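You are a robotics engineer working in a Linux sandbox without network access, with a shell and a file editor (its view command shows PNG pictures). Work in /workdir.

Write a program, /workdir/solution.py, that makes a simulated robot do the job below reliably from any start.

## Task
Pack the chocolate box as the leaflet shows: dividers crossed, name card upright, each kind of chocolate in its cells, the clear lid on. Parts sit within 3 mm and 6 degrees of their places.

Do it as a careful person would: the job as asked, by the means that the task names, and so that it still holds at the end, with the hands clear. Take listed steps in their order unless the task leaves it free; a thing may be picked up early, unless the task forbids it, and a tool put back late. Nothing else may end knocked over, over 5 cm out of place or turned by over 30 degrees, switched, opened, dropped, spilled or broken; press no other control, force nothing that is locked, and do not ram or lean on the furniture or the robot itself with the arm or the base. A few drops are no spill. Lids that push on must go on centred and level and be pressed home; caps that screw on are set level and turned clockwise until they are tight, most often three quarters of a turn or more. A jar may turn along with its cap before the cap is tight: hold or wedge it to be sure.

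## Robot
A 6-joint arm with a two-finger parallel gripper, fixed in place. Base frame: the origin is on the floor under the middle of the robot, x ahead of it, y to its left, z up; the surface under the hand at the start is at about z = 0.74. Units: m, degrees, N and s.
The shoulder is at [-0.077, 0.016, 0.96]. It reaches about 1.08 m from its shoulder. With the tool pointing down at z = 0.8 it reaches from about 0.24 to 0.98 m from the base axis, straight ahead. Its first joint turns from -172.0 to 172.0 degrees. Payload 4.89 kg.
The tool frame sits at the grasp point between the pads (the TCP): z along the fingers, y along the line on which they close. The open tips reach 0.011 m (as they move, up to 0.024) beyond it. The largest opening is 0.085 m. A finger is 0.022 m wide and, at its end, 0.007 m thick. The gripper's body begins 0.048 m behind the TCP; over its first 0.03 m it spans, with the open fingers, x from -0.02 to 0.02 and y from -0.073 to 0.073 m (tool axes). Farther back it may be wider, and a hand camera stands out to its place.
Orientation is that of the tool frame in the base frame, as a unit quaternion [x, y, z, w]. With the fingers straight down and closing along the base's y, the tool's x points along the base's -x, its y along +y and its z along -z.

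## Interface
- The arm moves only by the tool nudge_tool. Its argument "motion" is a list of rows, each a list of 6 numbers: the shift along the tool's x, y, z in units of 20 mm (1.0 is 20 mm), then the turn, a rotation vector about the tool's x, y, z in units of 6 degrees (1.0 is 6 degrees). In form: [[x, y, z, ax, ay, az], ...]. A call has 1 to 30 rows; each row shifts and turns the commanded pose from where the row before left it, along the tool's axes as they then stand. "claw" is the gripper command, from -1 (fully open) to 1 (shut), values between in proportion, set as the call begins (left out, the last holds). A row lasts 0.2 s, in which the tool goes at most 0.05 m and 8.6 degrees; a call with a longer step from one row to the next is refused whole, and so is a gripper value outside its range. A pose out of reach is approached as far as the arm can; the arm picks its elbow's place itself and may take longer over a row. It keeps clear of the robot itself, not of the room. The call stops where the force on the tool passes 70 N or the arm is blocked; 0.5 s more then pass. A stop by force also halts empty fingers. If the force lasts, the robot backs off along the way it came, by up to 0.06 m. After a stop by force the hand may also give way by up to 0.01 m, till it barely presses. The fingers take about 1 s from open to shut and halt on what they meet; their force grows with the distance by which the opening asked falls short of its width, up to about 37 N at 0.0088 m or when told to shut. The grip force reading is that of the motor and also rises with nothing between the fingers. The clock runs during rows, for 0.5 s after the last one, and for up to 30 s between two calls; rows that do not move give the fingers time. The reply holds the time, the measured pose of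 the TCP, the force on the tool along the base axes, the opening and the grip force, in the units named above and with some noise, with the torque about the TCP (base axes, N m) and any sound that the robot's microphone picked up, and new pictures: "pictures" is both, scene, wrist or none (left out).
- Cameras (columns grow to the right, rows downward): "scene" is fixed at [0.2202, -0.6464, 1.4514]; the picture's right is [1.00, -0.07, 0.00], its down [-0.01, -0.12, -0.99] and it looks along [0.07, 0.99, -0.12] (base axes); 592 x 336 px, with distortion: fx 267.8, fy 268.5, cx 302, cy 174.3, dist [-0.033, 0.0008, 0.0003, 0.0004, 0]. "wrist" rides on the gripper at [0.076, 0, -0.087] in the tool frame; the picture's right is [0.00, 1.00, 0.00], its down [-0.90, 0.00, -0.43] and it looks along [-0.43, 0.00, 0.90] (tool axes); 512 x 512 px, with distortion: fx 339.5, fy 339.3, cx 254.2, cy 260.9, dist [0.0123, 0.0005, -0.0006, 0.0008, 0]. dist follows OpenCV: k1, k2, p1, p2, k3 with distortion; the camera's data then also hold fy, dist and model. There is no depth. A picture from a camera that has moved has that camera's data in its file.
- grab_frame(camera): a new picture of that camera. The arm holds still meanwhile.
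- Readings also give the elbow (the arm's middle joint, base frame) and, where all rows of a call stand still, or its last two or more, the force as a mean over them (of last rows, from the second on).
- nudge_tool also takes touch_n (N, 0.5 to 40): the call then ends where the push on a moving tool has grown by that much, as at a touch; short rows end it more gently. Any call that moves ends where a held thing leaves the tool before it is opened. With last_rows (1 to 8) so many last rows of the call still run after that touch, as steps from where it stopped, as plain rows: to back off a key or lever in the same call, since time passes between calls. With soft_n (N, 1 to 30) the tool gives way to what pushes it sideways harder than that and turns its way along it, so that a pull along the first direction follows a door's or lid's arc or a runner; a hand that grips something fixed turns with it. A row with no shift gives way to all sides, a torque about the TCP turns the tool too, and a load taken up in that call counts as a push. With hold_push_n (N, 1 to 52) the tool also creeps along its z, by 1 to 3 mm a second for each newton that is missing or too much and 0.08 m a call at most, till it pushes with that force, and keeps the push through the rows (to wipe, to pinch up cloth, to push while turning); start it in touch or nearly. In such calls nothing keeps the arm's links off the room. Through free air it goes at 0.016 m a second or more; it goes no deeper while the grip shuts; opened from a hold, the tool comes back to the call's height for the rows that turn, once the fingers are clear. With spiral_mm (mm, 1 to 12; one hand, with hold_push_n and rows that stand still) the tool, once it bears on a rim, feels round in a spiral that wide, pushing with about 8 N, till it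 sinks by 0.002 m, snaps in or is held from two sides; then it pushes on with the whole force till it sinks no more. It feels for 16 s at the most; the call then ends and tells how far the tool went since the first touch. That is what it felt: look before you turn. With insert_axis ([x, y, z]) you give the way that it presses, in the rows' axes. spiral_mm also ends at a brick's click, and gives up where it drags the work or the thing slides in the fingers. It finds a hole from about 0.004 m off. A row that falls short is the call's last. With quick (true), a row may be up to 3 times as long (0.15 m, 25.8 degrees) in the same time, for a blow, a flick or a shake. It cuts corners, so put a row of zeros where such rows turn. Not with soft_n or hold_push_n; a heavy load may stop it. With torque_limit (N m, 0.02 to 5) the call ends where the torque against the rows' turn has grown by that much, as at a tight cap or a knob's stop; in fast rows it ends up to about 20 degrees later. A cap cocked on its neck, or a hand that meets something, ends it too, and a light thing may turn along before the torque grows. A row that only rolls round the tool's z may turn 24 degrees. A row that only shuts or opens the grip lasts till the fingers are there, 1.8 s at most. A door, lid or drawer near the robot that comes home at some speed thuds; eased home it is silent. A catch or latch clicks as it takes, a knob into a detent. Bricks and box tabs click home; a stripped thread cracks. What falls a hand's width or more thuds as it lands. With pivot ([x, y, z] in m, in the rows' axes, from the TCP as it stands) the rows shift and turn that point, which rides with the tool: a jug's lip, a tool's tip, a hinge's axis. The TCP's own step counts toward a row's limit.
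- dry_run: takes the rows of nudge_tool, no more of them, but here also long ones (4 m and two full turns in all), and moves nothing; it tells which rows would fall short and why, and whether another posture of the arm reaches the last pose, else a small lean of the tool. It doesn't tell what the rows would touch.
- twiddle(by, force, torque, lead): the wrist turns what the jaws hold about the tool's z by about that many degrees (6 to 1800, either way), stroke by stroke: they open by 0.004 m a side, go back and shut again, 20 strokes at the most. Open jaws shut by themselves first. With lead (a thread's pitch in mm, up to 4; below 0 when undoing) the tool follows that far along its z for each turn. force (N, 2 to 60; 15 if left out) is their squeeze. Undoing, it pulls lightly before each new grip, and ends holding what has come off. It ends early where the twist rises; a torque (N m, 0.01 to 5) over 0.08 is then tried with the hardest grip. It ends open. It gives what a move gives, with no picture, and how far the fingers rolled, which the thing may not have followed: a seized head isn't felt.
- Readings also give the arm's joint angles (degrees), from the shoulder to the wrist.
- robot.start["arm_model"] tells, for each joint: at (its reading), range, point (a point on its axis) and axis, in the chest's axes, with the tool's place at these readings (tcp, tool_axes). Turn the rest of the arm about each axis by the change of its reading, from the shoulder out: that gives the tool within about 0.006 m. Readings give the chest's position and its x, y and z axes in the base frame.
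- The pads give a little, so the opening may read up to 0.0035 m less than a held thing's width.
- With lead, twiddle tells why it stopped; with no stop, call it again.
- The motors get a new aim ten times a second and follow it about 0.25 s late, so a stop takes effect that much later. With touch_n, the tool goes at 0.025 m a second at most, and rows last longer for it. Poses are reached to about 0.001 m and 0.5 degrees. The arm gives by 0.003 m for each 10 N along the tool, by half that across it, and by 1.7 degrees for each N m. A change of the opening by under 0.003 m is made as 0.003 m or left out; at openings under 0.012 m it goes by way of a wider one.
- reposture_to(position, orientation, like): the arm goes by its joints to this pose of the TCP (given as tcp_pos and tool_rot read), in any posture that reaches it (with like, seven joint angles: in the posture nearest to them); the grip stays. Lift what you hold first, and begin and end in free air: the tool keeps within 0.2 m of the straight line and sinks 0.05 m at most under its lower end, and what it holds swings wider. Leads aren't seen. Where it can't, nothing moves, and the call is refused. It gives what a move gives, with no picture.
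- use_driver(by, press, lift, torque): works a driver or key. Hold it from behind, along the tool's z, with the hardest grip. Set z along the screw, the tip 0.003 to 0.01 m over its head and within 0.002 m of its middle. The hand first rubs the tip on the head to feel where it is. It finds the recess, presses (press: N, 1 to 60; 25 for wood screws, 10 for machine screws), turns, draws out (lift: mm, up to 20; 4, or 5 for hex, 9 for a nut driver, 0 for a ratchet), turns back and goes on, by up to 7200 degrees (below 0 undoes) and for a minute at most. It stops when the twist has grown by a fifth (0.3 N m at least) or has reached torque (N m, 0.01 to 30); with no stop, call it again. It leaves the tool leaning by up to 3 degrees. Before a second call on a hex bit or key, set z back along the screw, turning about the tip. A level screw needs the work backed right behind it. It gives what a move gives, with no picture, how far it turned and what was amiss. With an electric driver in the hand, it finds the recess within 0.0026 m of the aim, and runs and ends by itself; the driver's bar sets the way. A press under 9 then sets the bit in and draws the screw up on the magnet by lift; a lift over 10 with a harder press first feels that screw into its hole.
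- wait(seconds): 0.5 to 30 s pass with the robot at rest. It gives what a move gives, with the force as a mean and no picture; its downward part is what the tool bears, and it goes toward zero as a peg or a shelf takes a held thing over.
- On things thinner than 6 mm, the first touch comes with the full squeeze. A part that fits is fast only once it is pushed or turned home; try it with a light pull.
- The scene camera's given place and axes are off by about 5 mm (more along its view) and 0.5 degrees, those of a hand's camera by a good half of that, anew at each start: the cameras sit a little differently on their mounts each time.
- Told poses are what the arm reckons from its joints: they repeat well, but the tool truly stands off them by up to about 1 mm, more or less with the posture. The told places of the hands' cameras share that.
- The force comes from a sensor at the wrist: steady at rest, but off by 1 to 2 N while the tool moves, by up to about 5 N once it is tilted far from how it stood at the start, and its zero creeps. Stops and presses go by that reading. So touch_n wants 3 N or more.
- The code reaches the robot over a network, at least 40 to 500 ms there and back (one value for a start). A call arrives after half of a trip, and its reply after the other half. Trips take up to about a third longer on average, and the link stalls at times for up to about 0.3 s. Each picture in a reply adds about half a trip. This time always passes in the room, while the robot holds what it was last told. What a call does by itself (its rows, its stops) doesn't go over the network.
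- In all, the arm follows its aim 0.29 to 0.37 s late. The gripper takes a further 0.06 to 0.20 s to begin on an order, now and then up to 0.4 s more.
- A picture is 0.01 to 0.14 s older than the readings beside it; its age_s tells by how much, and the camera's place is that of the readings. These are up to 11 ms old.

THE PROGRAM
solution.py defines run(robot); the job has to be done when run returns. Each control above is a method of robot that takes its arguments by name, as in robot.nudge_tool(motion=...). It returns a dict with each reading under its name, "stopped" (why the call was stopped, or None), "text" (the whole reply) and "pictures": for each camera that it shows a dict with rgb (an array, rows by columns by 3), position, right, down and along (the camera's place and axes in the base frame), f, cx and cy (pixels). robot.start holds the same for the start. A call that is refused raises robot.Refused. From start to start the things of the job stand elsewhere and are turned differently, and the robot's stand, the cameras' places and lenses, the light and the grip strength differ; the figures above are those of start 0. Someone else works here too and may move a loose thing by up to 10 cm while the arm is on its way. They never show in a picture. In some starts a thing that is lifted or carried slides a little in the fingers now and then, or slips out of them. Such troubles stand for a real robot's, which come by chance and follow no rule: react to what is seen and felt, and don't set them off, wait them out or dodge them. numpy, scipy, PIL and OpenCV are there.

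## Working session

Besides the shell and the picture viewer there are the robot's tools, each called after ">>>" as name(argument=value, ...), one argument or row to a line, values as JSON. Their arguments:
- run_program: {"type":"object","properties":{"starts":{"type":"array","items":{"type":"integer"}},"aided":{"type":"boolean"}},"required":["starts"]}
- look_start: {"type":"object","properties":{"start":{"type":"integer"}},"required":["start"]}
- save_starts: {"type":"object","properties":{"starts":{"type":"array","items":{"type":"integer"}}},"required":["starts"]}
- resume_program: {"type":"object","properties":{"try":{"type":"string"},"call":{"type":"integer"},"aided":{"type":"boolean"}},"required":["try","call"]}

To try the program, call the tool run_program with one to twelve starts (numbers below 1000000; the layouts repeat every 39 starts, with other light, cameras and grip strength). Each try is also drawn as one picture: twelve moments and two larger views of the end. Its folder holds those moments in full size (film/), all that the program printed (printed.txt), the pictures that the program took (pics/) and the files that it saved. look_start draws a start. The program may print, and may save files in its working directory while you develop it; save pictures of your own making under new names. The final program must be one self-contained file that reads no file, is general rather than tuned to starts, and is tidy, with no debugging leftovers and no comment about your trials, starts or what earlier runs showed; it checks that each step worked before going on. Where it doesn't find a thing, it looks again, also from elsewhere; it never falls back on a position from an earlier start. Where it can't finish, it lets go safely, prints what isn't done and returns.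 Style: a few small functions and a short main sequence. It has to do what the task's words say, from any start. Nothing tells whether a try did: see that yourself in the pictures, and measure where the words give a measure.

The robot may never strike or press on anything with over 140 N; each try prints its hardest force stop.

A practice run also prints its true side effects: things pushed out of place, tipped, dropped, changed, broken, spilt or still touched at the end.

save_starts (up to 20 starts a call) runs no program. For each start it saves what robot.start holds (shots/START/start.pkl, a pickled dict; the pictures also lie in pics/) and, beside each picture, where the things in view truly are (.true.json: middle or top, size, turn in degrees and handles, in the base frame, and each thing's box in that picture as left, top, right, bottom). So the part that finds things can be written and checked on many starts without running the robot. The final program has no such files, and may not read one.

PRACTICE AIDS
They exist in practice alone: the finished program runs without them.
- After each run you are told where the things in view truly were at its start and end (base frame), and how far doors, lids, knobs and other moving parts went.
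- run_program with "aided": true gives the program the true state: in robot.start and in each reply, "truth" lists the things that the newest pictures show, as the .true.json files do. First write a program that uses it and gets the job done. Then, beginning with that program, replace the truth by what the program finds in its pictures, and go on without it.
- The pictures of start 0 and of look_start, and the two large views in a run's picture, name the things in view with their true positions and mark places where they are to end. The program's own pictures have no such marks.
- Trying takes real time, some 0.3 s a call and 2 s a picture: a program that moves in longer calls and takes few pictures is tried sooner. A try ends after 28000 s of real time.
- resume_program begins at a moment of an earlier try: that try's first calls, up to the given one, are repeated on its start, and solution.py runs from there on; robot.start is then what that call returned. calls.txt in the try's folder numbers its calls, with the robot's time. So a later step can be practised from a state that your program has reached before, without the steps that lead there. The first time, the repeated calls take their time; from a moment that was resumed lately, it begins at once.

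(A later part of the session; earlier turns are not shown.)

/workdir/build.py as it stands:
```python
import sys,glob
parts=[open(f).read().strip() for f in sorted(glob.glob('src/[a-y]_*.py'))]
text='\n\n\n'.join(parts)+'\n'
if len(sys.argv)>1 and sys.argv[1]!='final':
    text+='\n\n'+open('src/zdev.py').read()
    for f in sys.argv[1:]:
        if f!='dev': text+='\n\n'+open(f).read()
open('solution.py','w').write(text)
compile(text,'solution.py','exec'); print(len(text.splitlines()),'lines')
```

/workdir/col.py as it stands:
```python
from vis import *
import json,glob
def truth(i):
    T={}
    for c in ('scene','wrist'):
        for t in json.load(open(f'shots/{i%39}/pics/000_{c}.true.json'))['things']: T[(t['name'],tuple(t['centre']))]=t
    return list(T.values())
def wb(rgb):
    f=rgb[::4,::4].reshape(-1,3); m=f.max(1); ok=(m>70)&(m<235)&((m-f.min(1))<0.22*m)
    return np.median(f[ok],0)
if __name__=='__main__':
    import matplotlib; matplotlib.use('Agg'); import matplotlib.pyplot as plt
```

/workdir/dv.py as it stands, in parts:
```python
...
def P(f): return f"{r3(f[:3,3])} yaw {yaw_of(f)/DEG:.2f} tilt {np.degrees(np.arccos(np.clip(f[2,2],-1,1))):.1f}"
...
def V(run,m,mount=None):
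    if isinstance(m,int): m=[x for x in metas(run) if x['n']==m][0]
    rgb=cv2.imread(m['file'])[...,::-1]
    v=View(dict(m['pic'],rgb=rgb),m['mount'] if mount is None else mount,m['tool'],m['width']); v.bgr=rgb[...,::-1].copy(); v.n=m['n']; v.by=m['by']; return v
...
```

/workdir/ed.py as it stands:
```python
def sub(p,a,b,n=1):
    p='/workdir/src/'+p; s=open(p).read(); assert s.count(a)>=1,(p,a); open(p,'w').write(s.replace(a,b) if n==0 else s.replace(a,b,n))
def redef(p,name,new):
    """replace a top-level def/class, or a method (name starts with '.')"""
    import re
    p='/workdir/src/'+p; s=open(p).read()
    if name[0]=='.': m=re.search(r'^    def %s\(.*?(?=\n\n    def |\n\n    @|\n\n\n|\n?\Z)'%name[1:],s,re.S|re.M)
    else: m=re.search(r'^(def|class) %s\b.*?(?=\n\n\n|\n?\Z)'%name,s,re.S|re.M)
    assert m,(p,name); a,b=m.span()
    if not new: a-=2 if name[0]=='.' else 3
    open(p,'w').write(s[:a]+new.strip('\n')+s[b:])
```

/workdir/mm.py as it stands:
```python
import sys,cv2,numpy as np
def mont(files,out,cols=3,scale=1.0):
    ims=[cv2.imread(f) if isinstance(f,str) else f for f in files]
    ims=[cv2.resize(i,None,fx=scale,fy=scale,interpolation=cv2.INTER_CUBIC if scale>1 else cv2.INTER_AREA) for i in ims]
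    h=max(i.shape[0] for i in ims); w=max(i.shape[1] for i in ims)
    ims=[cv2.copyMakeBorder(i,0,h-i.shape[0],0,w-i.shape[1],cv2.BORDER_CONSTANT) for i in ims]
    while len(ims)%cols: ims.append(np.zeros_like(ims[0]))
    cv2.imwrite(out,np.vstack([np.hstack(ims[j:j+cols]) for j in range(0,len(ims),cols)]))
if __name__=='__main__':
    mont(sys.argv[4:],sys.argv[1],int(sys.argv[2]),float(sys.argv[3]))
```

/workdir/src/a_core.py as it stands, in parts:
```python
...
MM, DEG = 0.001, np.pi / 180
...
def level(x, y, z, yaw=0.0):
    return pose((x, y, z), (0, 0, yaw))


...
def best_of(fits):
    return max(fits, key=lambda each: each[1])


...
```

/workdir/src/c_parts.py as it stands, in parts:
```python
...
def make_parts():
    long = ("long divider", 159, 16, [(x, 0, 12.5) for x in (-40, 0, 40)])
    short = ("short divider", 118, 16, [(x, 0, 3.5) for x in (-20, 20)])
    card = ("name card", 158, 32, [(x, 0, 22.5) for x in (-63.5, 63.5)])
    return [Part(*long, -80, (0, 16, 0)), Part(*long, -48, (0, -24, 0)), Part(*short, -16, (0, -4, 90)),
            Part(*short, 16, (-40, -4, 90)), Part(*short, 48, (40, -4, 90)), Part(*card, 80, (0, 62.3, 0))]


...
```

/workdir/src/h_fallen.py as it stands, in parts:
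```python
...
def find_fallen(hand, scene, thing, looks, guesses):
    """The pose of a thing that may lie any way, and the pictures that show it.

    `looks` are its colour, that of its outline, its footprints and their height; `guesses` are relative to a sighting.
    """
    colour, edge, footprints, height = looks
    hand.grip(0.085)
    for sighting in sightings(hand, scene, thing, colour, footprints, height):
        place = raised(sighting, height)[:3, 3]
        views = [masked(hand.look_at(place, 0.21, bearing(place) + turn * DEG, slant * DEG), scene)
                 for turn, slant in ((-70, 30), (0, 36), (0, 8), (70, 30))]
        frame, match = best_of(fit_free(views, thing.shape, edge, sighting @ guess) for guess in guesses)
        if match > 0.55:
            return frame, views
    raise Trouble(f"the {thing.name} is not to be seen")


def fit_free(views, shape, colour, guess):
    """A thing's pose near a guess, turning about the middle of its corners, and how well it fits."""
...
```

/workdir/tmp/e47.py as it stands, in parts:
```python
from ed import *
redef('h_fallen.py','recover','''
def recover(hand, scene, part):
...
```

>>> run_program(
  starts=[60,50,52,54,55,57],
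)

```text
start 60: the program ran to its end; ended at 1435 s after 650 calls; force stops 0; side effects: none; picture: runs/039_start60/film.png
truly, at the start (base frame, m): chocolate box middle [0.291, 0.706, 0.751], turned 5.0 degrees; long divider middle [0.073, 0.695, 0.756], turned 2.0 degrees; long divider middle [0.072, 0.727, 0.756], turned 2.0 degrees; short divider middle [0.071, 0.759, 0.756], turned 2.0 degrees; short divider middle [0.07, 0.791, 0.756], turned 2.0 degrees; short divider middle [0.069, 0.823, 0.756], turned 2.0 degrees; name card middle [0.068, 0.855, 0.764], turned 2.0 degrees; dark chocolate middle [0.379, 0.524, 0.754], turned -19.0 degrees; dark chocolate middle [0.574, 0.788, 0.764], turned -160.0 degrees; dark chocolate middle [0.625, 0.833, 0.754], turned -167.0 degrees; dark chocolate middle [0.603, 0.689, 0.764], turned 15.0 degrees; milk chocolate middle [0.568, 0.637, 0.761], turned 138.0 degrees; milk chocolate middle [0.507, 0.624, 0.761], turned -12.0 degrees; milk chocolate middle [0.37, 0.592, 0.751], turned -135.0 degrees; milk chocolate middle [0.436, 0.506, 0.751], turned 53.0 degrees; pink chocolate middle [0.719, 0.641, 0.752], turned 67.0 degrees
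truly, at the end (base frame, m): chocolate box middle [0.29, 0.705, 0.751], turned 5.0 degrees; long divider middle [0.289, 0.722, 0.753], turned 5.0 degrees; long divider middle [0.292, 0.682, 0.753], turned 5.0 degrees; short divider middle [0.29, 0.702, 0.753], turned 96.0 degrees; short divider middle [0.25, 0.698, 0.753], turned 95.0 degrees; short divider middle [0.33, 0.706, 0.753], turned -84.0 degrees; name card middle [0.284, 0.767, 0.761], turned 5.0 degrees; dark chocolate middle [0.379, 0.524, 0.754], turned -19.0 degrees; dark chocolate middle [0.574, 0.788, 0.764], turned -160.0 degrees; dark chocolate middle [0.625, 0.833, 0.754], turned -167.0 degrees; dark chocolate middle [0.603, 0.689, 0.764], turned 15.0 degrees; milk chocolate middle [0.568, 0.637, 0.761], turned 138.0 degrees; milk chocolate middle [0.507, 0.624, 0.761], turned -12.0 degrees; milk chocolate middle [0.37, 0.592, 0.751], turned -135.0 degrees; milk chocolate middle [0.436, 0.506, 0.751], turned 53.0 degrees; pink chocolate middle [0.478, 0.776, 0.762], turned -66.0 degrees
Trying again: it slipped out of the fingers
Trying again: it slipped out of the fingers
Trying again: it slipped out of the fingers
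Trying again: it slipped out of the fingers
Trying again: it slipped out of the fingers
Trying again: it slipped out of the fingers
The box is packed.

start 50: the program ran to its end; ended at 1174 s after 536 calls; force stops 0; side effects: none; picture: runs/039_start50/film.png
truly, at the start (base frame, m): chocolate box middle [0.276, 0.598, 0.751], turned -4.0 degrees; long divider middle [0.012, 0.495, 0.756], turned -27.0 degrees; long divider middle [0.027, 0.523, 0.756], turned -27.0 degrees; short divider middle [0.041, 0.552, 0.756], turned -27.0 degrees; short divider middle [0.055, 0.58, 0.756], turned -27.0 degrees; short divider middle [0.07, 0.609, 0.756], turned -27.0 degrees; name card middle [0.084, 0.638, 0.764], turned -27.0 degrees; dark chocolate middle [0.509, 0.469, 0.754], turned -99.0 degrees; dark chocolate middle [0.545, 0.379, 0.754], turned 56.0 degrees; dark chocolate middle [0.471, 0.714, 0.754], turned -76.0 degrees; dark chocolate middle [0.684, 0.644, 0.754], turned 8.0 degrees; milk chocolate middle [0.395, 0.753, 0.751], turned -41.0 degrees; milk chocolate middle [0.68, 0.563, 0.751], turned 62.0 degrees; milk chocolate middle [0.449, 0.603, 0.761], turned 70.0 degrees; milk chocolate middle [0.404, 0.538, 0.761], turned 103.0 degrees; pink chocolate middle [0.401, 0.441, 0.752], turned -170.0 degrees
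truly, at the end (base frame, m): chocolate box middle [0.275, 0.603, 0.751], turned -3.0 degrees; long divider middle [0.276, 0.62, 0.753], turned 177.0 degrees; long divider middle [0.274, 0.58, 0.753], turned 177.0 degrees; short divider middle [0.275, 0.6, 0.753], turned -93.0 degrees; short divider middle [0.235, 0.602, 0.753], turned -93.0 degrees; short divider middle [0.315, 0.597, 0.753], turned -93.0 degrees; name card middle [0.279, 0.665, 0.761], turned -3.0 degrees; dark chocolate middle [0.509, 0.469, 0.754], turned -99.0 degrees; dark chocolate middle [0.545, 0.379, 0.754], turned 56.0 degrees; dark chocolate middle [0.471, 0.714, 0.754], turned -76.0 degrees; dark chocolate middle [0.684, 0.644, 0.754], turned 8.0 degrees; milk chocolate middle [0.395, 0.753, 0.751], turned -41.0 degrees; milk chocolate middle [0.68, 0.563, 0.751], turned 62.0 degrees; milk chocolate middle [0.449, 0.603, 0.761], turned 70.0 degrees; milk chocolate middle [0.404, 0.538, 0.761], turned 103.0 degrees; pink chocolate middle [0.401, 0.441, 0.752], turned -170.0 degrees
Trying again: it slipped out of the fingers
Trying again: it slipped out of the fingers
Trying again: the fingers met something at the short divider
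Trying again: the fingers met something at the short divider
Trying again: it slipped out of the fingers
Trying again: the name card does not go into its slots
Trying again: it slipped out of the fingers
The box is packed.

start 52: the program ran to its end; ended at 1126 s after 494 calls; force stops 0; side effects: none; picture: runs/039_start52/film.png
truly, at the start (base frame, m): chocolate box middle [0.275, 0.66, 0.751], turned 5.0 degrees; long divider middle [0.0, 0.567, 0.756], turned -34.0 degrees; long divider middle [0.018, 0.593, 0.756], turned -34.0 degrees; short divider middle [0.036, 0.62, 0.756], turned -34.0 degrees; short divider middle [0.054, 0.646, 0.756], turned -34.0 degrees; short divider middle [0.072, 0.673, 0.756], turned -34.0 degrees; name card middle [0.09, 0.699, 0.764], turned -34.0 degrees; dark chocolate middle [0.437, 0.69, 0.764], turned 13.0 degrees; dark chocolate middle [0.512, 0.709, 0.764], turned 131.0 degrees; dark chocolate middle [0.402, 0.508, 0.754], turned 104.0 degrees; dark chocolate middle [0.498, 0.807, 0.754], turned 53.0 degrees; milk chocolate middle [0.331, 0.543, 0.751], turned 31.0 degrees; milk chocolate middle [0.446, 0.765, 0.751], turned -122.0 degrees; milk chocolate middle [0.546, 0.51, 0.751], turned -41.0 degrees; milk chocolate middle [0.658, 0.626, 0.751], turned -59.0 degrees; pink chocolate middle [0.616, 0.802, 0.752], turned 24.0 degrees
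truly, at the end (base frame, m): chocolate box middle [0.275, 0.66, 0.751], turned 5.0 degrees; long divider middle [0.273, 0.676, 0.753], turned -175.0 degrees; long divider middle [0.277, 0.636, 0.753], turned -175.0 degrees; short divider middle [0.275, 0.656, 0.753], turned -85.0 degrees; short divider middle [0.235, 0.653, 0.753], turned -84.0 degrees; short divider middle [0.315, 0.66, 0.753], turned -85.0 degrees; name card middle [0.268, 0.721, 0.761], turned 5.0 degrees; dark chocolate middle [0.437, 0.69, 0.764], turned 13.0 degrees; dark chocolate middle [0.512, 0.709, 0.764], turned 131.0 degrees; dark chocolate middle [0.402, 0.508, 0.754], turned 104.0 degrees; dark chocolate middle [0.498, 0.807, 0.754], turned 53.0 degrees; milk chocolate middle [0.331, 0.543, 0.751], turned 31.0 degrees; milk chocolate middle [0.446, 0.765, 0.751], turned -122.0 degrees; milk chocolate middle [0.546, 0.51, 0.751], turned -41.0 degrees; pink chocolate middle [0.616, 0.802, 0.752], turned 24.0 degrees; pink chocolate middle [0.558, 0.768, 0.752], turned 102.0 degrees
Trying again: it slipped out of the fingers
Trying again: it slipped out of the fingers
Trying again: it slipped out of the fingers
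Trying again: it slipped out of the fingers
Trying again: it slipped out of the fingers
The box is packed.

start 54: the program ran to its end; ended at 1258 s after 492 calls; force stops 0; side effects: none; picture: runs/039_start54/film.png
truly, at the start (base frame, m): chocolate box middle [0.293, 0.626, 0.751], turned -101.0 degrees; long divider middle [0.062, 0.586, 0.756], turned -19.0 degrees; long divider middle [0.073, 0.616, 0.756], turned -19.0 degrees; short divider middle [0.083, 0.646, 0.756], turned -19.0 degrees; short divider middle [0.093, 0.677, 0.756], turned -19.0 degrees; short divider middle [0.104, 0.707, 0.756], turned -19.0 degrees; name card middle [0.114, 0.737, 0.764], turned -19.0 degrees; dark chocolate middle [0.56, 0.411, 0.754], turned -29.0 degrees; dark chocolate middle [0.563, 0.597, 0.764], turned 115.0 degrees; dark chocolate middle [0.408, 0.446, 0.754], turned -144.0 degrees; dark chocolate middle [0.512, 0.504, 0.754], turned 155.0 degrees; milk chocolate middle [0.636, 0.837, 0.751], turned -6.0 degrees; milk chocolate middle [0.48, 0.6, 0.761], turned 147.0 degrees; milk chocolate middle [0.558, 0.659, 0.761], turned 132.0 degrees; milk chocolate middle [0.51, 0.446, 0.751], turned -24.0 degrees; pink chocolate middle [0.538, 0.798, 0.752], turned 33.0 degrees
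truly, at the end (base frame, m): chocolate box middle [0.293, 0.626, 0.751], turned -101.0 degrees; long divider middle [0.309, 0.623, 0.753], turned -101.0 degrees; long divider middle [0.269, 0.63, 0.753], turned -101.0 degrees; short divider middle [0.289, 0.626, 0.753], turned 170.0 degrees; short divider middle [0.297, 0.666, 0.753], turned 170.0 degrees; short divider middle [0.282, 0.587, 0.753], turned 169.0 degrees; name card middle [0.354, 0.614, 0.761], turned -100.0 degrees; milk chocolate middle [0.48, 0.6, 0.761], turned 147.0 degrees; milk chocolate middle [0.558, 0.659, 0.761], turned 132.0 degrees; pink chocolate middle [0.538, 0.798, 0.752], turned 33.0 degrees; white chocolate middle [0.41, 0.718, 0.75], turned 87.0 degrees; clear lid middle [0.32, 0.83, 0.767], turned 0.0 degrees; divider holder middle [0.086, 0.657, 0.746], turned -19.0 degrees; marble slab middle [0.56, 0.656, 0.745], turned -3.0 degrees; leaflet middle [0.126, 1.021, 0.873], turned -2.0 degrees
Trying again: it slipped out of the fingers
Trying again: it slipped out of the fingers
Trying again: it slipped out of the fingers
Trying again: it slipped out of the fingers
The box is packed.

start 55: the program ran to its end; ended at 813 s after 380 calls; force stops 0; side effects: none; picture: runs/039_start55/film.png
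truly, at the start (base frame, m): chocolate box middle [0.32, 0.654, 0.751], turned 0.0 degrees; long divider middle [0.108, 0.505, 0.756], turned 4.0 degrees; long divider middle [0.105, 0.537, 0.756], turned 4.0 degrees; short divider middle [0.103, 0.569, 0.756], turned 4.0 degrees; short divider middle [0.1, 0.601, 0.756], turned 4.0 degrees; short divider middle [0.098, 0.633, 0.756], turned 4.0 degrees; name card middle [0.095, 0.665, 0.764], turned 4.0 degrees; dark chocolate middle [0.293, 0.548, 0.754], turned 86.0 degrees; dark chocolate middle [0.523, 0.476, 0.754], turned 133.0 degrees; dark chocolate middle [0.56, 0.717, 0.764], turned 156.0 degrees; dark chocolate middle [0.356, 0.506, 0.754], turned 124.0 degrees; milk chocolate middle [0.602, 0.774, 0.751], turned 44.0 degrees; milk chocolate middle [0.542, 0.778, 0.751], turned -97.0 degrees; milk chocolate middle [0.559, 0.668, 0.761], turned 167.0 degrees; milk chocolate middle [0.601, 0.477, 0.751], turned 44.0 degrees; pink chocolate middle [0.468, 0.466, 0.752], turned -54.0 degrees
truly, at the end (base frame, m): chocolate box middle [0.321, 0.655, 0.751], turned 0.0 degrees; long divider middle [0.321, 0.671, 0.753], turned 0.0 degrees; long divider middle [0.321, 0.631, 0.753], turned 0.0 degrees; short divider middle [0.321, 0.651, 0.753], turned -90.0 degrees; short divider middle [0.28, 0.651, 0.753], turned 90.0 degrees; short divider middle [0.361, 0.652, 0.753], turned 90.0 degrees; name card middle [0.322, 0.717, 0.761], turned 0.0 degrees; dark chocolate middle [0.293, 0.548, 0.754], turned 86.0 degrees; dark chocolate middle [0.523, 0.476, 0.754], turned 133.0 degrees; dark chocolate middle [0.56, 0.717, 0.764], turned 156.0 degrees; dark chocolate middle [0.356, 0.506, 0.754], turned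 124.0 degrees; milk chocolate middle [0.602, 0.774, 0.751], turned 44.0 degrees; milk chocolate middle [0.559, 0.668, 0.761], turned 167.0 degrees; milk chocolate middle [0.601, 0.477, 0.751], turned 44.0 degrees; pink chocolate middle [0.468, 0.466, 0.752], turned -54.0 degrees; pink chocolate middle [0.442, 0.826, 0.752], turned -157.0 degrees
Trying again: it slipped out of the fingers
Trying again: it slipped out of the fingers
Trying again: it slipped out of the fingers
Trying again: the fingers met something at the short divider
Trying again: it slipped out of the fingers
The box is packed.

start 57: the program ran to its end; ended at 931 s after 375 calls; force stops 0; side effects: none; picture: runs/039_start57/film.png
truly, at the start (base frame, m): chocolate box middle [0.328, 0.659, 0.751], turned 0.0 degrees; long divider middle [0.117, 0.627, 0.756], turned 30.0 degrees; long divider middle [0.102, 0.655, 0.756], turned 30.0 degrees; short divider middle [0.086, 0.683, 0.756], turned 30.0 degrees; short divider middle [0.07, 0.71, 0.756], turned 30.0 degrees; short divider middle [0.054, 0.738, 0.756], turned 30.0 degrees; name card middle [0.038, 0.766, 0.764], turned 30.0 degrees; dark chocolate middle [0.755, 0.607, 0.754], turned 27.0 degrees; dark chocolate middle [0.708, 0.701, 0.754], turned 44.0 degrees; dark chocolate middle [0.531, 0.432, 0.754], turned -107.0 degrees; dark chocolate middle [0.585, 0.598, 0.764], turned 24.0 degrees; milk chocolate middle [0.503, 0.64, 0.761], turned -80.0 degrees; milk chocolate middle [0.563, 0.714, 0.761], turned 128.0 degrees; milk chocolate middle [0.641, 0.659, 0.761], turned -4.0 degrees; milk chocolate middle [0.474, 0.457, 0.751], turned 145.0 degrees; pink chocolate middle [0.57, 0.8, 0.752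], turned 24.0 degrees
truly, at the end (base frame, m): chocolate box middle [0.328, 0.659, 0.751], turned 0.0 degrees; long divider middle [0.328, 0.675, 0.753], turned 0.0 degrees; long divider middle [0.328, 0.635, 0.753], turned 0.0 degrees; short divider middle [0.329, 0.656, 0.753], turned 90.0 degrees; short divider middle [0.288, 0.656, 0.753], turned 90.0 degrees; short divider middle [0.368, 0.656, 0.753], turned 90.0 degrees; name card middle [0.328, 0.721, 0.761], turned 0.0 degrees; dark chocolate middle [0.755, 0.607, 0.754], turned 27.0 degrees; dark chocolate middle [0.708, 0.701, 0.754], turned 44.0 degrees; dark chocolate middle [0.531, 0.432, 0.754], turned -107.0 degrees; dark chocolate middle [0.585, 0.598, 0.764], turned 24.0 degrees; milk chocolate middle [0.503, 0.64, 0.761], turned -80.0 degrees; milk chocolate middle [0.563, 0.714, 0.761], turned 128.0 degrees; milk chocolate middle [0.641, 0.659, 0.761], turned -4.0 degrees; milk chocolate middle [0.474, 0.457, 0.751], turned 145.0 degrees; pink chocolate middle [0.57, 0.8, 0.752], turned 24.0 degrees
Trying again: it slipped out of the fingers
Trying again: it slipped out of the fingers
Trying again: it slipped out of the fingers
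The box is packed.
```

```bash
cd /workdir && n=$(grep -n "insert TROUBLE" runs/039_start50/dev.txt | head -1 | cut -d: -f1); sed -n "$((n-135)),$((n+2))p" runs/039_start50/dev.txt | grep -v "look #" | cut -c1-230 | grep -E "fit_hold|lower|take_part|track|recover|find_part" | head -50
```

```text
 track(box [277.3, 598.4, 740.0] yaw -3.74 tilt 0.0, .) -> True [0.0s]
 fit_hold(., short divider, [0.2, -0.0, 32.4] yaw -0.00 tilt 180.0) -> ([1.4, -0.6, 32.4] yaw -0.41 tilt 180.0, 0.8974) [0.0s]
 lower(., [316.5, 593.3, 774.4] yaw -94.16 tilt 180.0, 6, 0.0015) -> 0.0030 [0.0s]
 lower(., [85.0, 639.2, 796.4] yaw 153.73 tilt 180.0, 6, 0.0040) -> -0.0005 [0.0s]
 take_part TROUBLE it slipped out of the fingers
 find_part(., ., name card) -> [99.0, 626.4, 753.8] yaw -25.56 tilt 0.4 [5.8s]
 recover(., ., name card) -> [99.0, 626.5, 753.8] yaw -25.56 tilt 0.0 [6.4s]
 lower(., [100.5, 625.7, 802.2] yaw 154.41 tilt 180.0, 6, 0.0040) -> -0.0001 [0.0s]
 take_part(., ., name card, [99.0, 626.5, 753.8] yaw -25.56 tilt 0.0) -> [0.8, 0.0, 48.2] yaw 180.00 tilt 180.0 [0.8s]
 track(box [277.2, 598.8, 740.0] yaw -3.69 tilt 0.0, .) -> True [0.0s]
 fit_hold(., name card, [0.8, 0.0, 48.2] yaw 180.00 tilt 180.0) -> ([1.1, 0.4, 48.2] yaw 179.60 tilt 180.0, 0.6405) [0.0s]
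 lower(., [282.2, 660.5, 790.2] yaw 175.92 tilt 180.0, 6, 0.0015) -> 0.0205 [0.0s]
 track(box [277.3, 598.7, 740.0] yaw -3.61 tilt 0.0, .) -> True [0.0s]
 fit_hold(., name card, [1.1, 0.4, 48.2] yaw 179.60 tilt 180.0) -> ([1.0, 0.1, 48.2] yaw 179.54 tilt 180.0, 0.6203) [0.0s]
 lower(., [282.2, 659.9, 790.2] yaw 175.93 tilt 180.0, 6, 0.0015) -> 0.0107 [0.0s]
 track(box [275.9, 599.8, 740.0] yaw -3.25 tilt 0.0, .) -> True [0.0s]
 fit_hold(., name card, [1.0, 0.1, 48.2] yaw 179.54 tilt 180.0) -> ([1.3, 0.3, 48.2] yaw 179.44 tilt 180.0, 0.5818) [0.0s]
 lower(., [280.8, 662.4, 790.2] yaw 176.20 tilt 180.0, 6, 0.0015) -> 0.0106 [0.0s]
 track(box [275.9, 599.7, 740.0] yaw -3.23 tilt 0.0, .) -> True [0.0s]
 fit_hold(., name card, [1.3, 0.3, 48.2] yaw 179.44 tilt 180.0) -> ([1.7, -0.1, 48.2] yaw 179.41 tilt 180.0, 0.5833) [0.0s]
 lower(., [279.9, 662.0, 790.2] yaw 176.18 tilt 180.0, 6, 0.0015) -> 0.0109 [0.0s]
 track(box [275.8, 599.9, 740.0] yaw -3.19 tilt 0.0, .) -> True [0.0s]
 fit_hold(., name card, [1.7, -0.1, 48.2] yaw 179.41 tilt 180.0) -> ([2.0, 0.2, 48.2] yaw 179.41 tilt 180.0, 0.5833) [0.0s]
 lower(., [282.4, 661.7, 790.2] yaw 176.22 tilt 180.0, 6, 0.0015) -> 0.0106 [0.0s]
 track(box [276.0, 600.1, 740.0] yaw -3.21 tilt 0.0, .) -> True [0.0s]
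 fit_hold(., name card, [2.0, 0.2, 48.2] yaw 179.41 tilt 180.0) -> ([2.3, 0.5, 48.2] yaw 179.43 tilt 180.0, 0.5882) [0.0s]
 lower(., [281.7, 660.0, 790.2] yaw 176.21 tilt 180.0, 6, 0.0015) -> 0.0107 [0.0s]
 track(box [275.8, 600.0, 740.0] yaw -3.26 tilt 0.0, .) -> True [0.0s]
 fit_hold(., name card, [2.3, 0.5, 48.2] yaw 179.43 tilt 180.0) -> ([2.8, 0.1, 48.2] yaw 179.44 tilt 180.0, 0.5976) [0.0s]
 lower(., [282.2, 663.5, 790.2] yaw 176.19 tilt 180.0, 6, 0.0015) -> 0.0108 [0.0s]
 track(box [276.0, 601.5, 740.0] yaw -2.99 tilt 0.0, .) -> True [0.0s]
 fit_hold(., name card, [2.8, 0.1, 48.2] yaw 179.44 tilt 180.0) -> ([3.2, 0.2, 48.2] yaw 179.44 tilt 180.0, 0.5930) [0.0s]
 lower(., [281.2, 662.6, 790.2] yaw 176.45 tilt 180.0, 6, 0.0015) -> 0.0107 [0.0s]
 track(box [276.2, 601.5, 740.0] yaw -3.01 tilt 0.0, .) -> True [0.0s]
 fit_hold(., name card, [3.2, 0.2, 48.2] yaw 179.44 tilt 180.0) -> ([3.6, 0.2, 48.2] yaw 179.42 tilt 180.0, 0.5965) [0.0s]
 lower(., [284.3, 664.0, 790.2] yaw 176.41 tilt 180.0, 6, 0.0015) -> 0.0106 [0.0s]
 track(box [276.2, 601.8, 740.0] yaw -3.08 tilt 0.0, .) -> True [0.0s]
 fit_hold(., name card, [3.6, 0.2, 48.2] yaw 179.42 tilt 180.0) -> ([4.0, 0.0, 48.2] yaw 179.41 tilt 180.0, 0.6034) [0.0s]
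 lower(., [282.4, 664.5, 790.2] yaw 176.33 tilt 180.0, 6, 0.0015) -> 0.0103 [0.0s]
 track(box [275.9, 602.5, 740.0] yaw -3.09 tilt 0.0, .) -> True [0.0s]
 fit_hold(., name card, [4.0, 0.0, 48.2] yaw 179.41 tilt 180.0) -> ([4.4, 0.3, 48.2] yaw 179.44 tilt 180.0, 0.6047) [0.0s]
 lower(., [284.8, 663.3, 790.2] yaw 176.35 tilt 180.0, 6, 0.0015) -> 0.0105 [0.0s]
 track(box [276.3, 602.5, 740.0] yaw -3.13 tilt 0.0, .) -> True [0.0s]
 fit_hold(., name card, [4.4, 0.3, 48.2] yaw 179.44 tilt 180.0) -> ([4.8, 0.3, 48.2] yaw 179.41 tilt 180.0, 0.6023) [0.0s]
 lower(., [282.1, 664.2, 790.2] yaw 176.28 tilt 180.0, 6, 0.0015) -> 0.0107 [0.0s]
 track(box [276.1, 602.4, 740.0] yaw -3.08 tilt 0.0, .) -> True [0.0s]
 fit_hold(., name card, [4.8, 0.3, 48.2] yaw 179.41 tilt 180.0) -> ([5.2, 0.2, 48.2] yaw 179.40 tilt 180.0, 0.6243) [0.0s]
 lower(., [287.0, 664.0, 790.2] yaw 176.33 tilt 180.0, 6, 0.0015) -> 0.0103 [0.0s]
```

```bash
cd /workdir && export PYTHONPATH=$PYTHONPATH:.:tmp && n=$(grep -n "insert TROUBLE" runs/039_start50/dev.txt | head -1 | cut -d: -f1); sed -n "$((n-112)),$((n+40))p" runs/039_start50/dev.txt | grep -E "look #|fit_slot|find_part|TROUBLE|DROP|fit_hold" | cut -c1-200 | (head -24; echo ...; tail -22)
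```

```text
DROP at [87.3, 629.9, 870.6] yaw 153.74 tilt 177.4
 take_part TROUBLE it slipped out of the fingers
 fit_part TROUBLE it slipped out of the fingers
  look #299 by look_at t=659.1
  look #301 by look_at t=664.4
  look #303 by look_at t=667.7
  look #305 by look_at t=671.0
  look #307 by look_at t=677.2
  look #309 by look_at t=681.8
  look #311 by look_at t=685.3
  look #313 by look_at t=689.8
 find_part(., ., name card) -> [99.0, 626.4, 753.8] yaw -25.56 tilt 0.4 [5.8s]
  look #317 by take_part t=705.6
 fit_slot(., name card, [99.0, 626.5, 753.8] yaw -25.56 tilt 0.0) -> ([103.6, 624.3, 753.8] yaw -25.60 tilt 0.0, 0.8732) [0.3s]
  look #319 by take_part t=708.4
 fit_slot(., name card, [103.6, 624.3, 753.8] yaw -25.60 tilt 0.0) -> ([100.5, 625.7, 753.8] yaw -25.59 tilt 0.0, 0.8898) [0.3s]
  look #325 by hover t=719.8
 fit_hold(., name card, [0.8, 0.0, 48.2] yaw 180.00 tilt 180.0) -> ([1.1, 0.4, 48.2] yaw 179.60 tilt 180.0, 0.6405) [0.0s]
  look #330 by hover t=726.8
 fit_hold(., name card, [1.1, 0.4, 48.2] yaw 179.60 tilt 180.0) -> ([1.0, 0.1, 48.2] yaw 179.54 tilt 180.0, 0.6203) [0.0s]
  look #335 by hover t=735.6
 fit_hold(., name card, [1.0, 0.1, 48.2] yaw 179.54 tilt 180.0) -> ([1.3, 0.3, 48.2] yaw 179.44 tilt 180.0, 0.5818) [0.0s]
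  look #340 by hover t=744.5
 fit_hold(., name card, [1.3, 0.3, 48.2] yaw 179.44 tilt 180.0) -> ([1.7, -0.1, 48.2] yaw 179.41 tilt 180.0, 0.5833) [0.0s]
...
```

```bash
cd /workdir && export PYTHONPATH=$PYTHONPATH:.:tmp && python dv.py 039_start50 3 1.0 309 311 317 319 325 340; n=$(grep -n "insert TROUBLE" runs/039_start50/dev.txt | head -1 | cut -d: -f1); sed -n "$((n)),$((n+90))p" runs/039_start50/dev.txt | grep -E "fit_slot|find_part|TROUBLE|DROP|fit_hold|lower" | cut -c1-200; sed -n "$((n-92)),$((n-70))p" runs/039_start50/dev.txt | grep STOP | cut -c1-250
```

```text
 insert TROUBLE the name card does not go into its slots
 fit_part TROUBLE the name card does not go into its slots
 lower(., [100.6, 625.6, 802.2] yaw 154.42 tilt 180.0) -> 0.0023 [0.0s]
 find_part(., ., name card) -> [83.5, 634.3, 753.4] yaw -25.02 tilt 0.4 [6.2s]
 fit_slot(., name card, [83.6, 634.4, 753.4] yaw -25.02 tilt 0.0) -> ([83.6, 634.4, 753.4] yaw -25.03 tilt 0.0, 0.9811) [0.3s]
 fit_slot(., name card, [83.6, 634.4, 753.4] yaw -25.03 tilt 0.0) -> ([83.6, 634.3, 753.4] yaw -25.05 tilt 0.0, 1.0000) [0.3s]
 lower(., [83.6, 634.3, 801.8] yaw 154.95 tilt 180.0, 6, 0.0040) -> 0.0000 [0.0s]
DROP at [89.6, 630.2, 865.7] yaw 154.95 tilt 175.8
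 take_part TROUBLE it slipped out of the fingers
 fit_part TROUBLE it slipped out of the fingers
 find_part(., ., name card) -> [91.0, 633.4, 754.5] yaw -25.04 tilt 90.0 [5.3s]
 lower(., [29.8, 679.6, 771.8] yaw -25.04 tilt 179.9) -> 0.0003 [0.0s]
 lower(., [207.9, 387.7, 750.6] yaw 125.65 tilt 180.0) -> 0.0126 [0.0s]
 find_part(., ., name card) -> [177.9, 457.6, 741.7] yaw 125.78 tilt 90.0 [5.2s]
 lower(., [164.9, 448.3, 758.8] yaw -54.22 tilt 179.8) -> 0.0028 [0.0s]
 lower(., [177.2, 458.0, 750.5] yaw -154.35 tilt 180.0) -> 0.0131 [0.0s]
   #314 nudge_tool {'claw': 0.576} tcp [0.1481, 0.6143, 0.8752] F [-0.1, 0.5, -0.4] w 0.0181 g 0.0 STOP None []
   #320 nudge_tool {'touch_n': 6} tcp [0.1008, 0.6253, 0.8021] F [0.3, -0.3, 0.2] w 0.0181 g 0.2 STOP None []
   #321 nudge_tool {'claw': 1.0} tcp [0.1009, 0.6252, 0.8021] F [0.3, -0.3, 0.2] w 0.0029 g 15.9 STOP None []
   #327 nudge_tool {'touch_n': 6} tcp [0.2824, 0.6607, 0.8107] F [0.2, -0.1, 0.1] w 0.0029 g 15.6 STOP stopped in row 6: the force on the tool changed by as much as was asked; the commanded pose now lies on the row's line, as far along as the tool go
```

View /workdir/tmp/m.png

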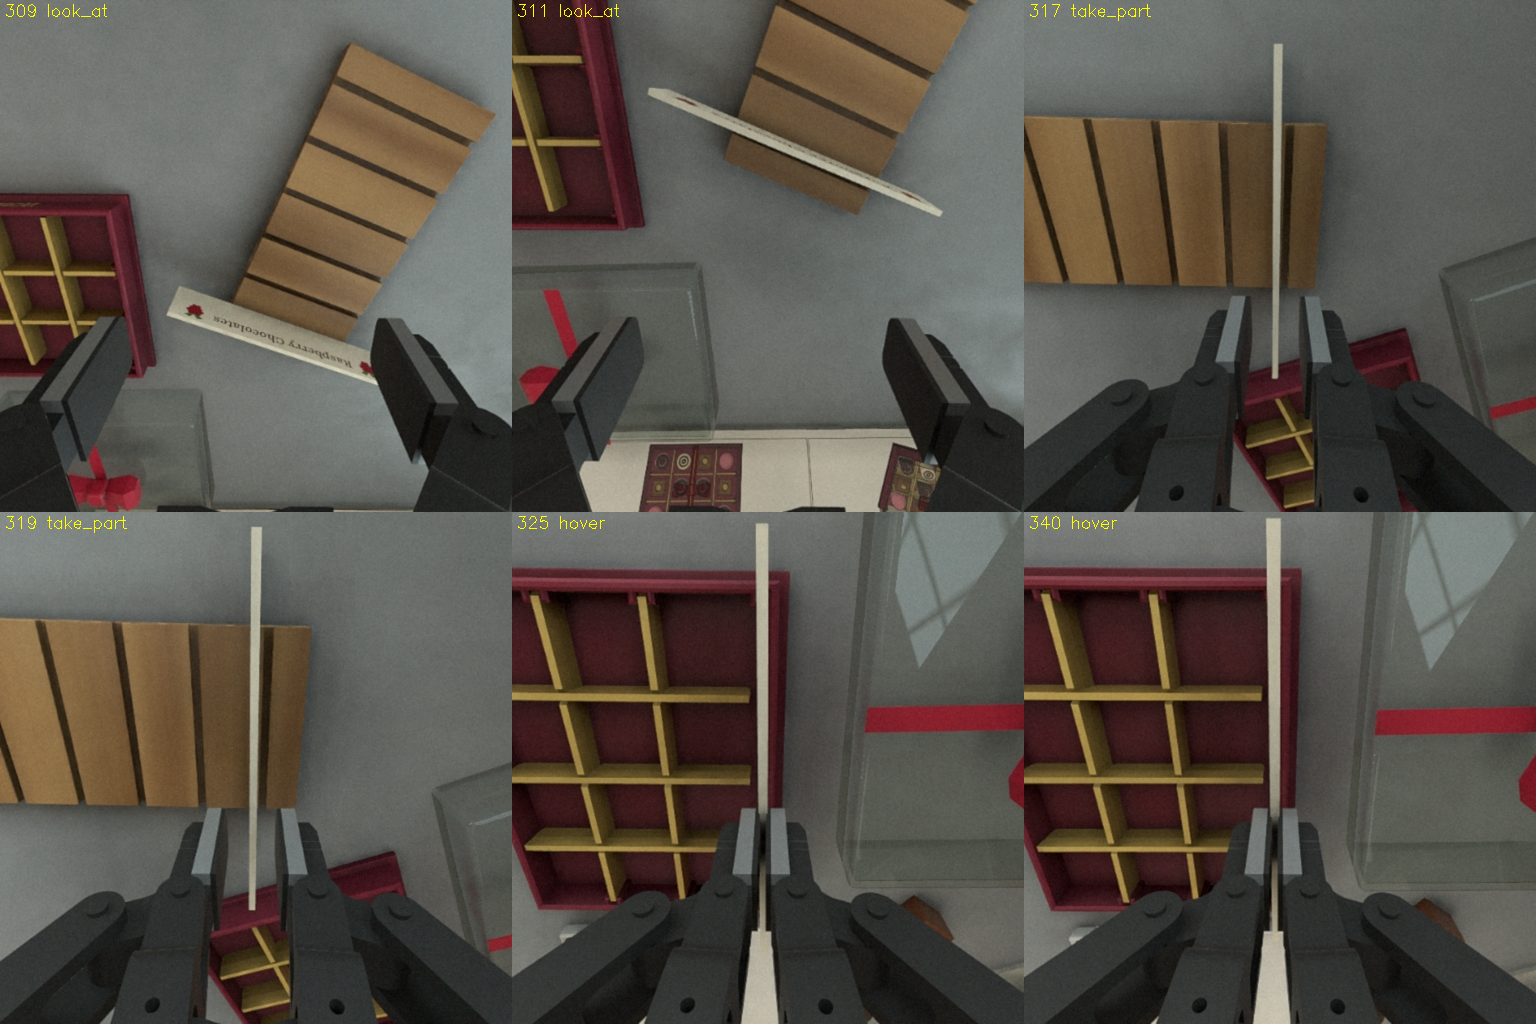

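```bash
cd /workdir && export PYTHONPATH=$PYTHONPATH:.:tmp && python - <<'EOF'
from ed import *
sub('h_fallen.py','''        frame, match = best_of(fit_free(views, thing.shape, edge, sighting @ guess) for guess in guesses)
''','''        frame, _ = best_of(fit_free(views, thing.shape, edge, sighting @ guess) for guess in guesses)
        frame, match = best_of(fit_free(views, thing.shape, edge, frame @ level(x * MM, 0, 0)) for x in (0, -16, 16))
''')
from dv import *
run='039_start50'
views=[V(run,n) for n in (307,309,311,313)]
card=make_parts()[-1]
f=level(.099,.6264,.7538,-25.56*DEG)
for x in (0,-16,16,-30,30):
    g,m=fit_free(views,card.shape,card.edge,f@level(x*MM,0,0)); print(x,P(g),m)
EOF
```

```text
0 [87.7, 631.8, 753.9] yaw -25.57 tilt 0.4 0.9782923299565847
-16 [87.7, 631.8, 753.9] yaw -25.57 tilt 0.4 0.9782923299565847
16 [105.5, 623.3, 753.8] yaw -25.57 tilt 0.4 0.7975206611570248
-30 [70.2, 640.2, 754.0] yaw -25.55 tilt 0.4 0.8275862068965517
30 [117.8, 617.5, 753.8] yaw -25.62 tilt 0.3 0.7220708446866485
```

```bash
cd /workdir && python build.py final && python tmp/lint.py | head -3; awk 'length>120' solution.py; cp solution.py tmp/final_b.py
```

```text
1764 lines
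unused top ['run']
Trouble unused [] set()
Slip unused [] set()
```

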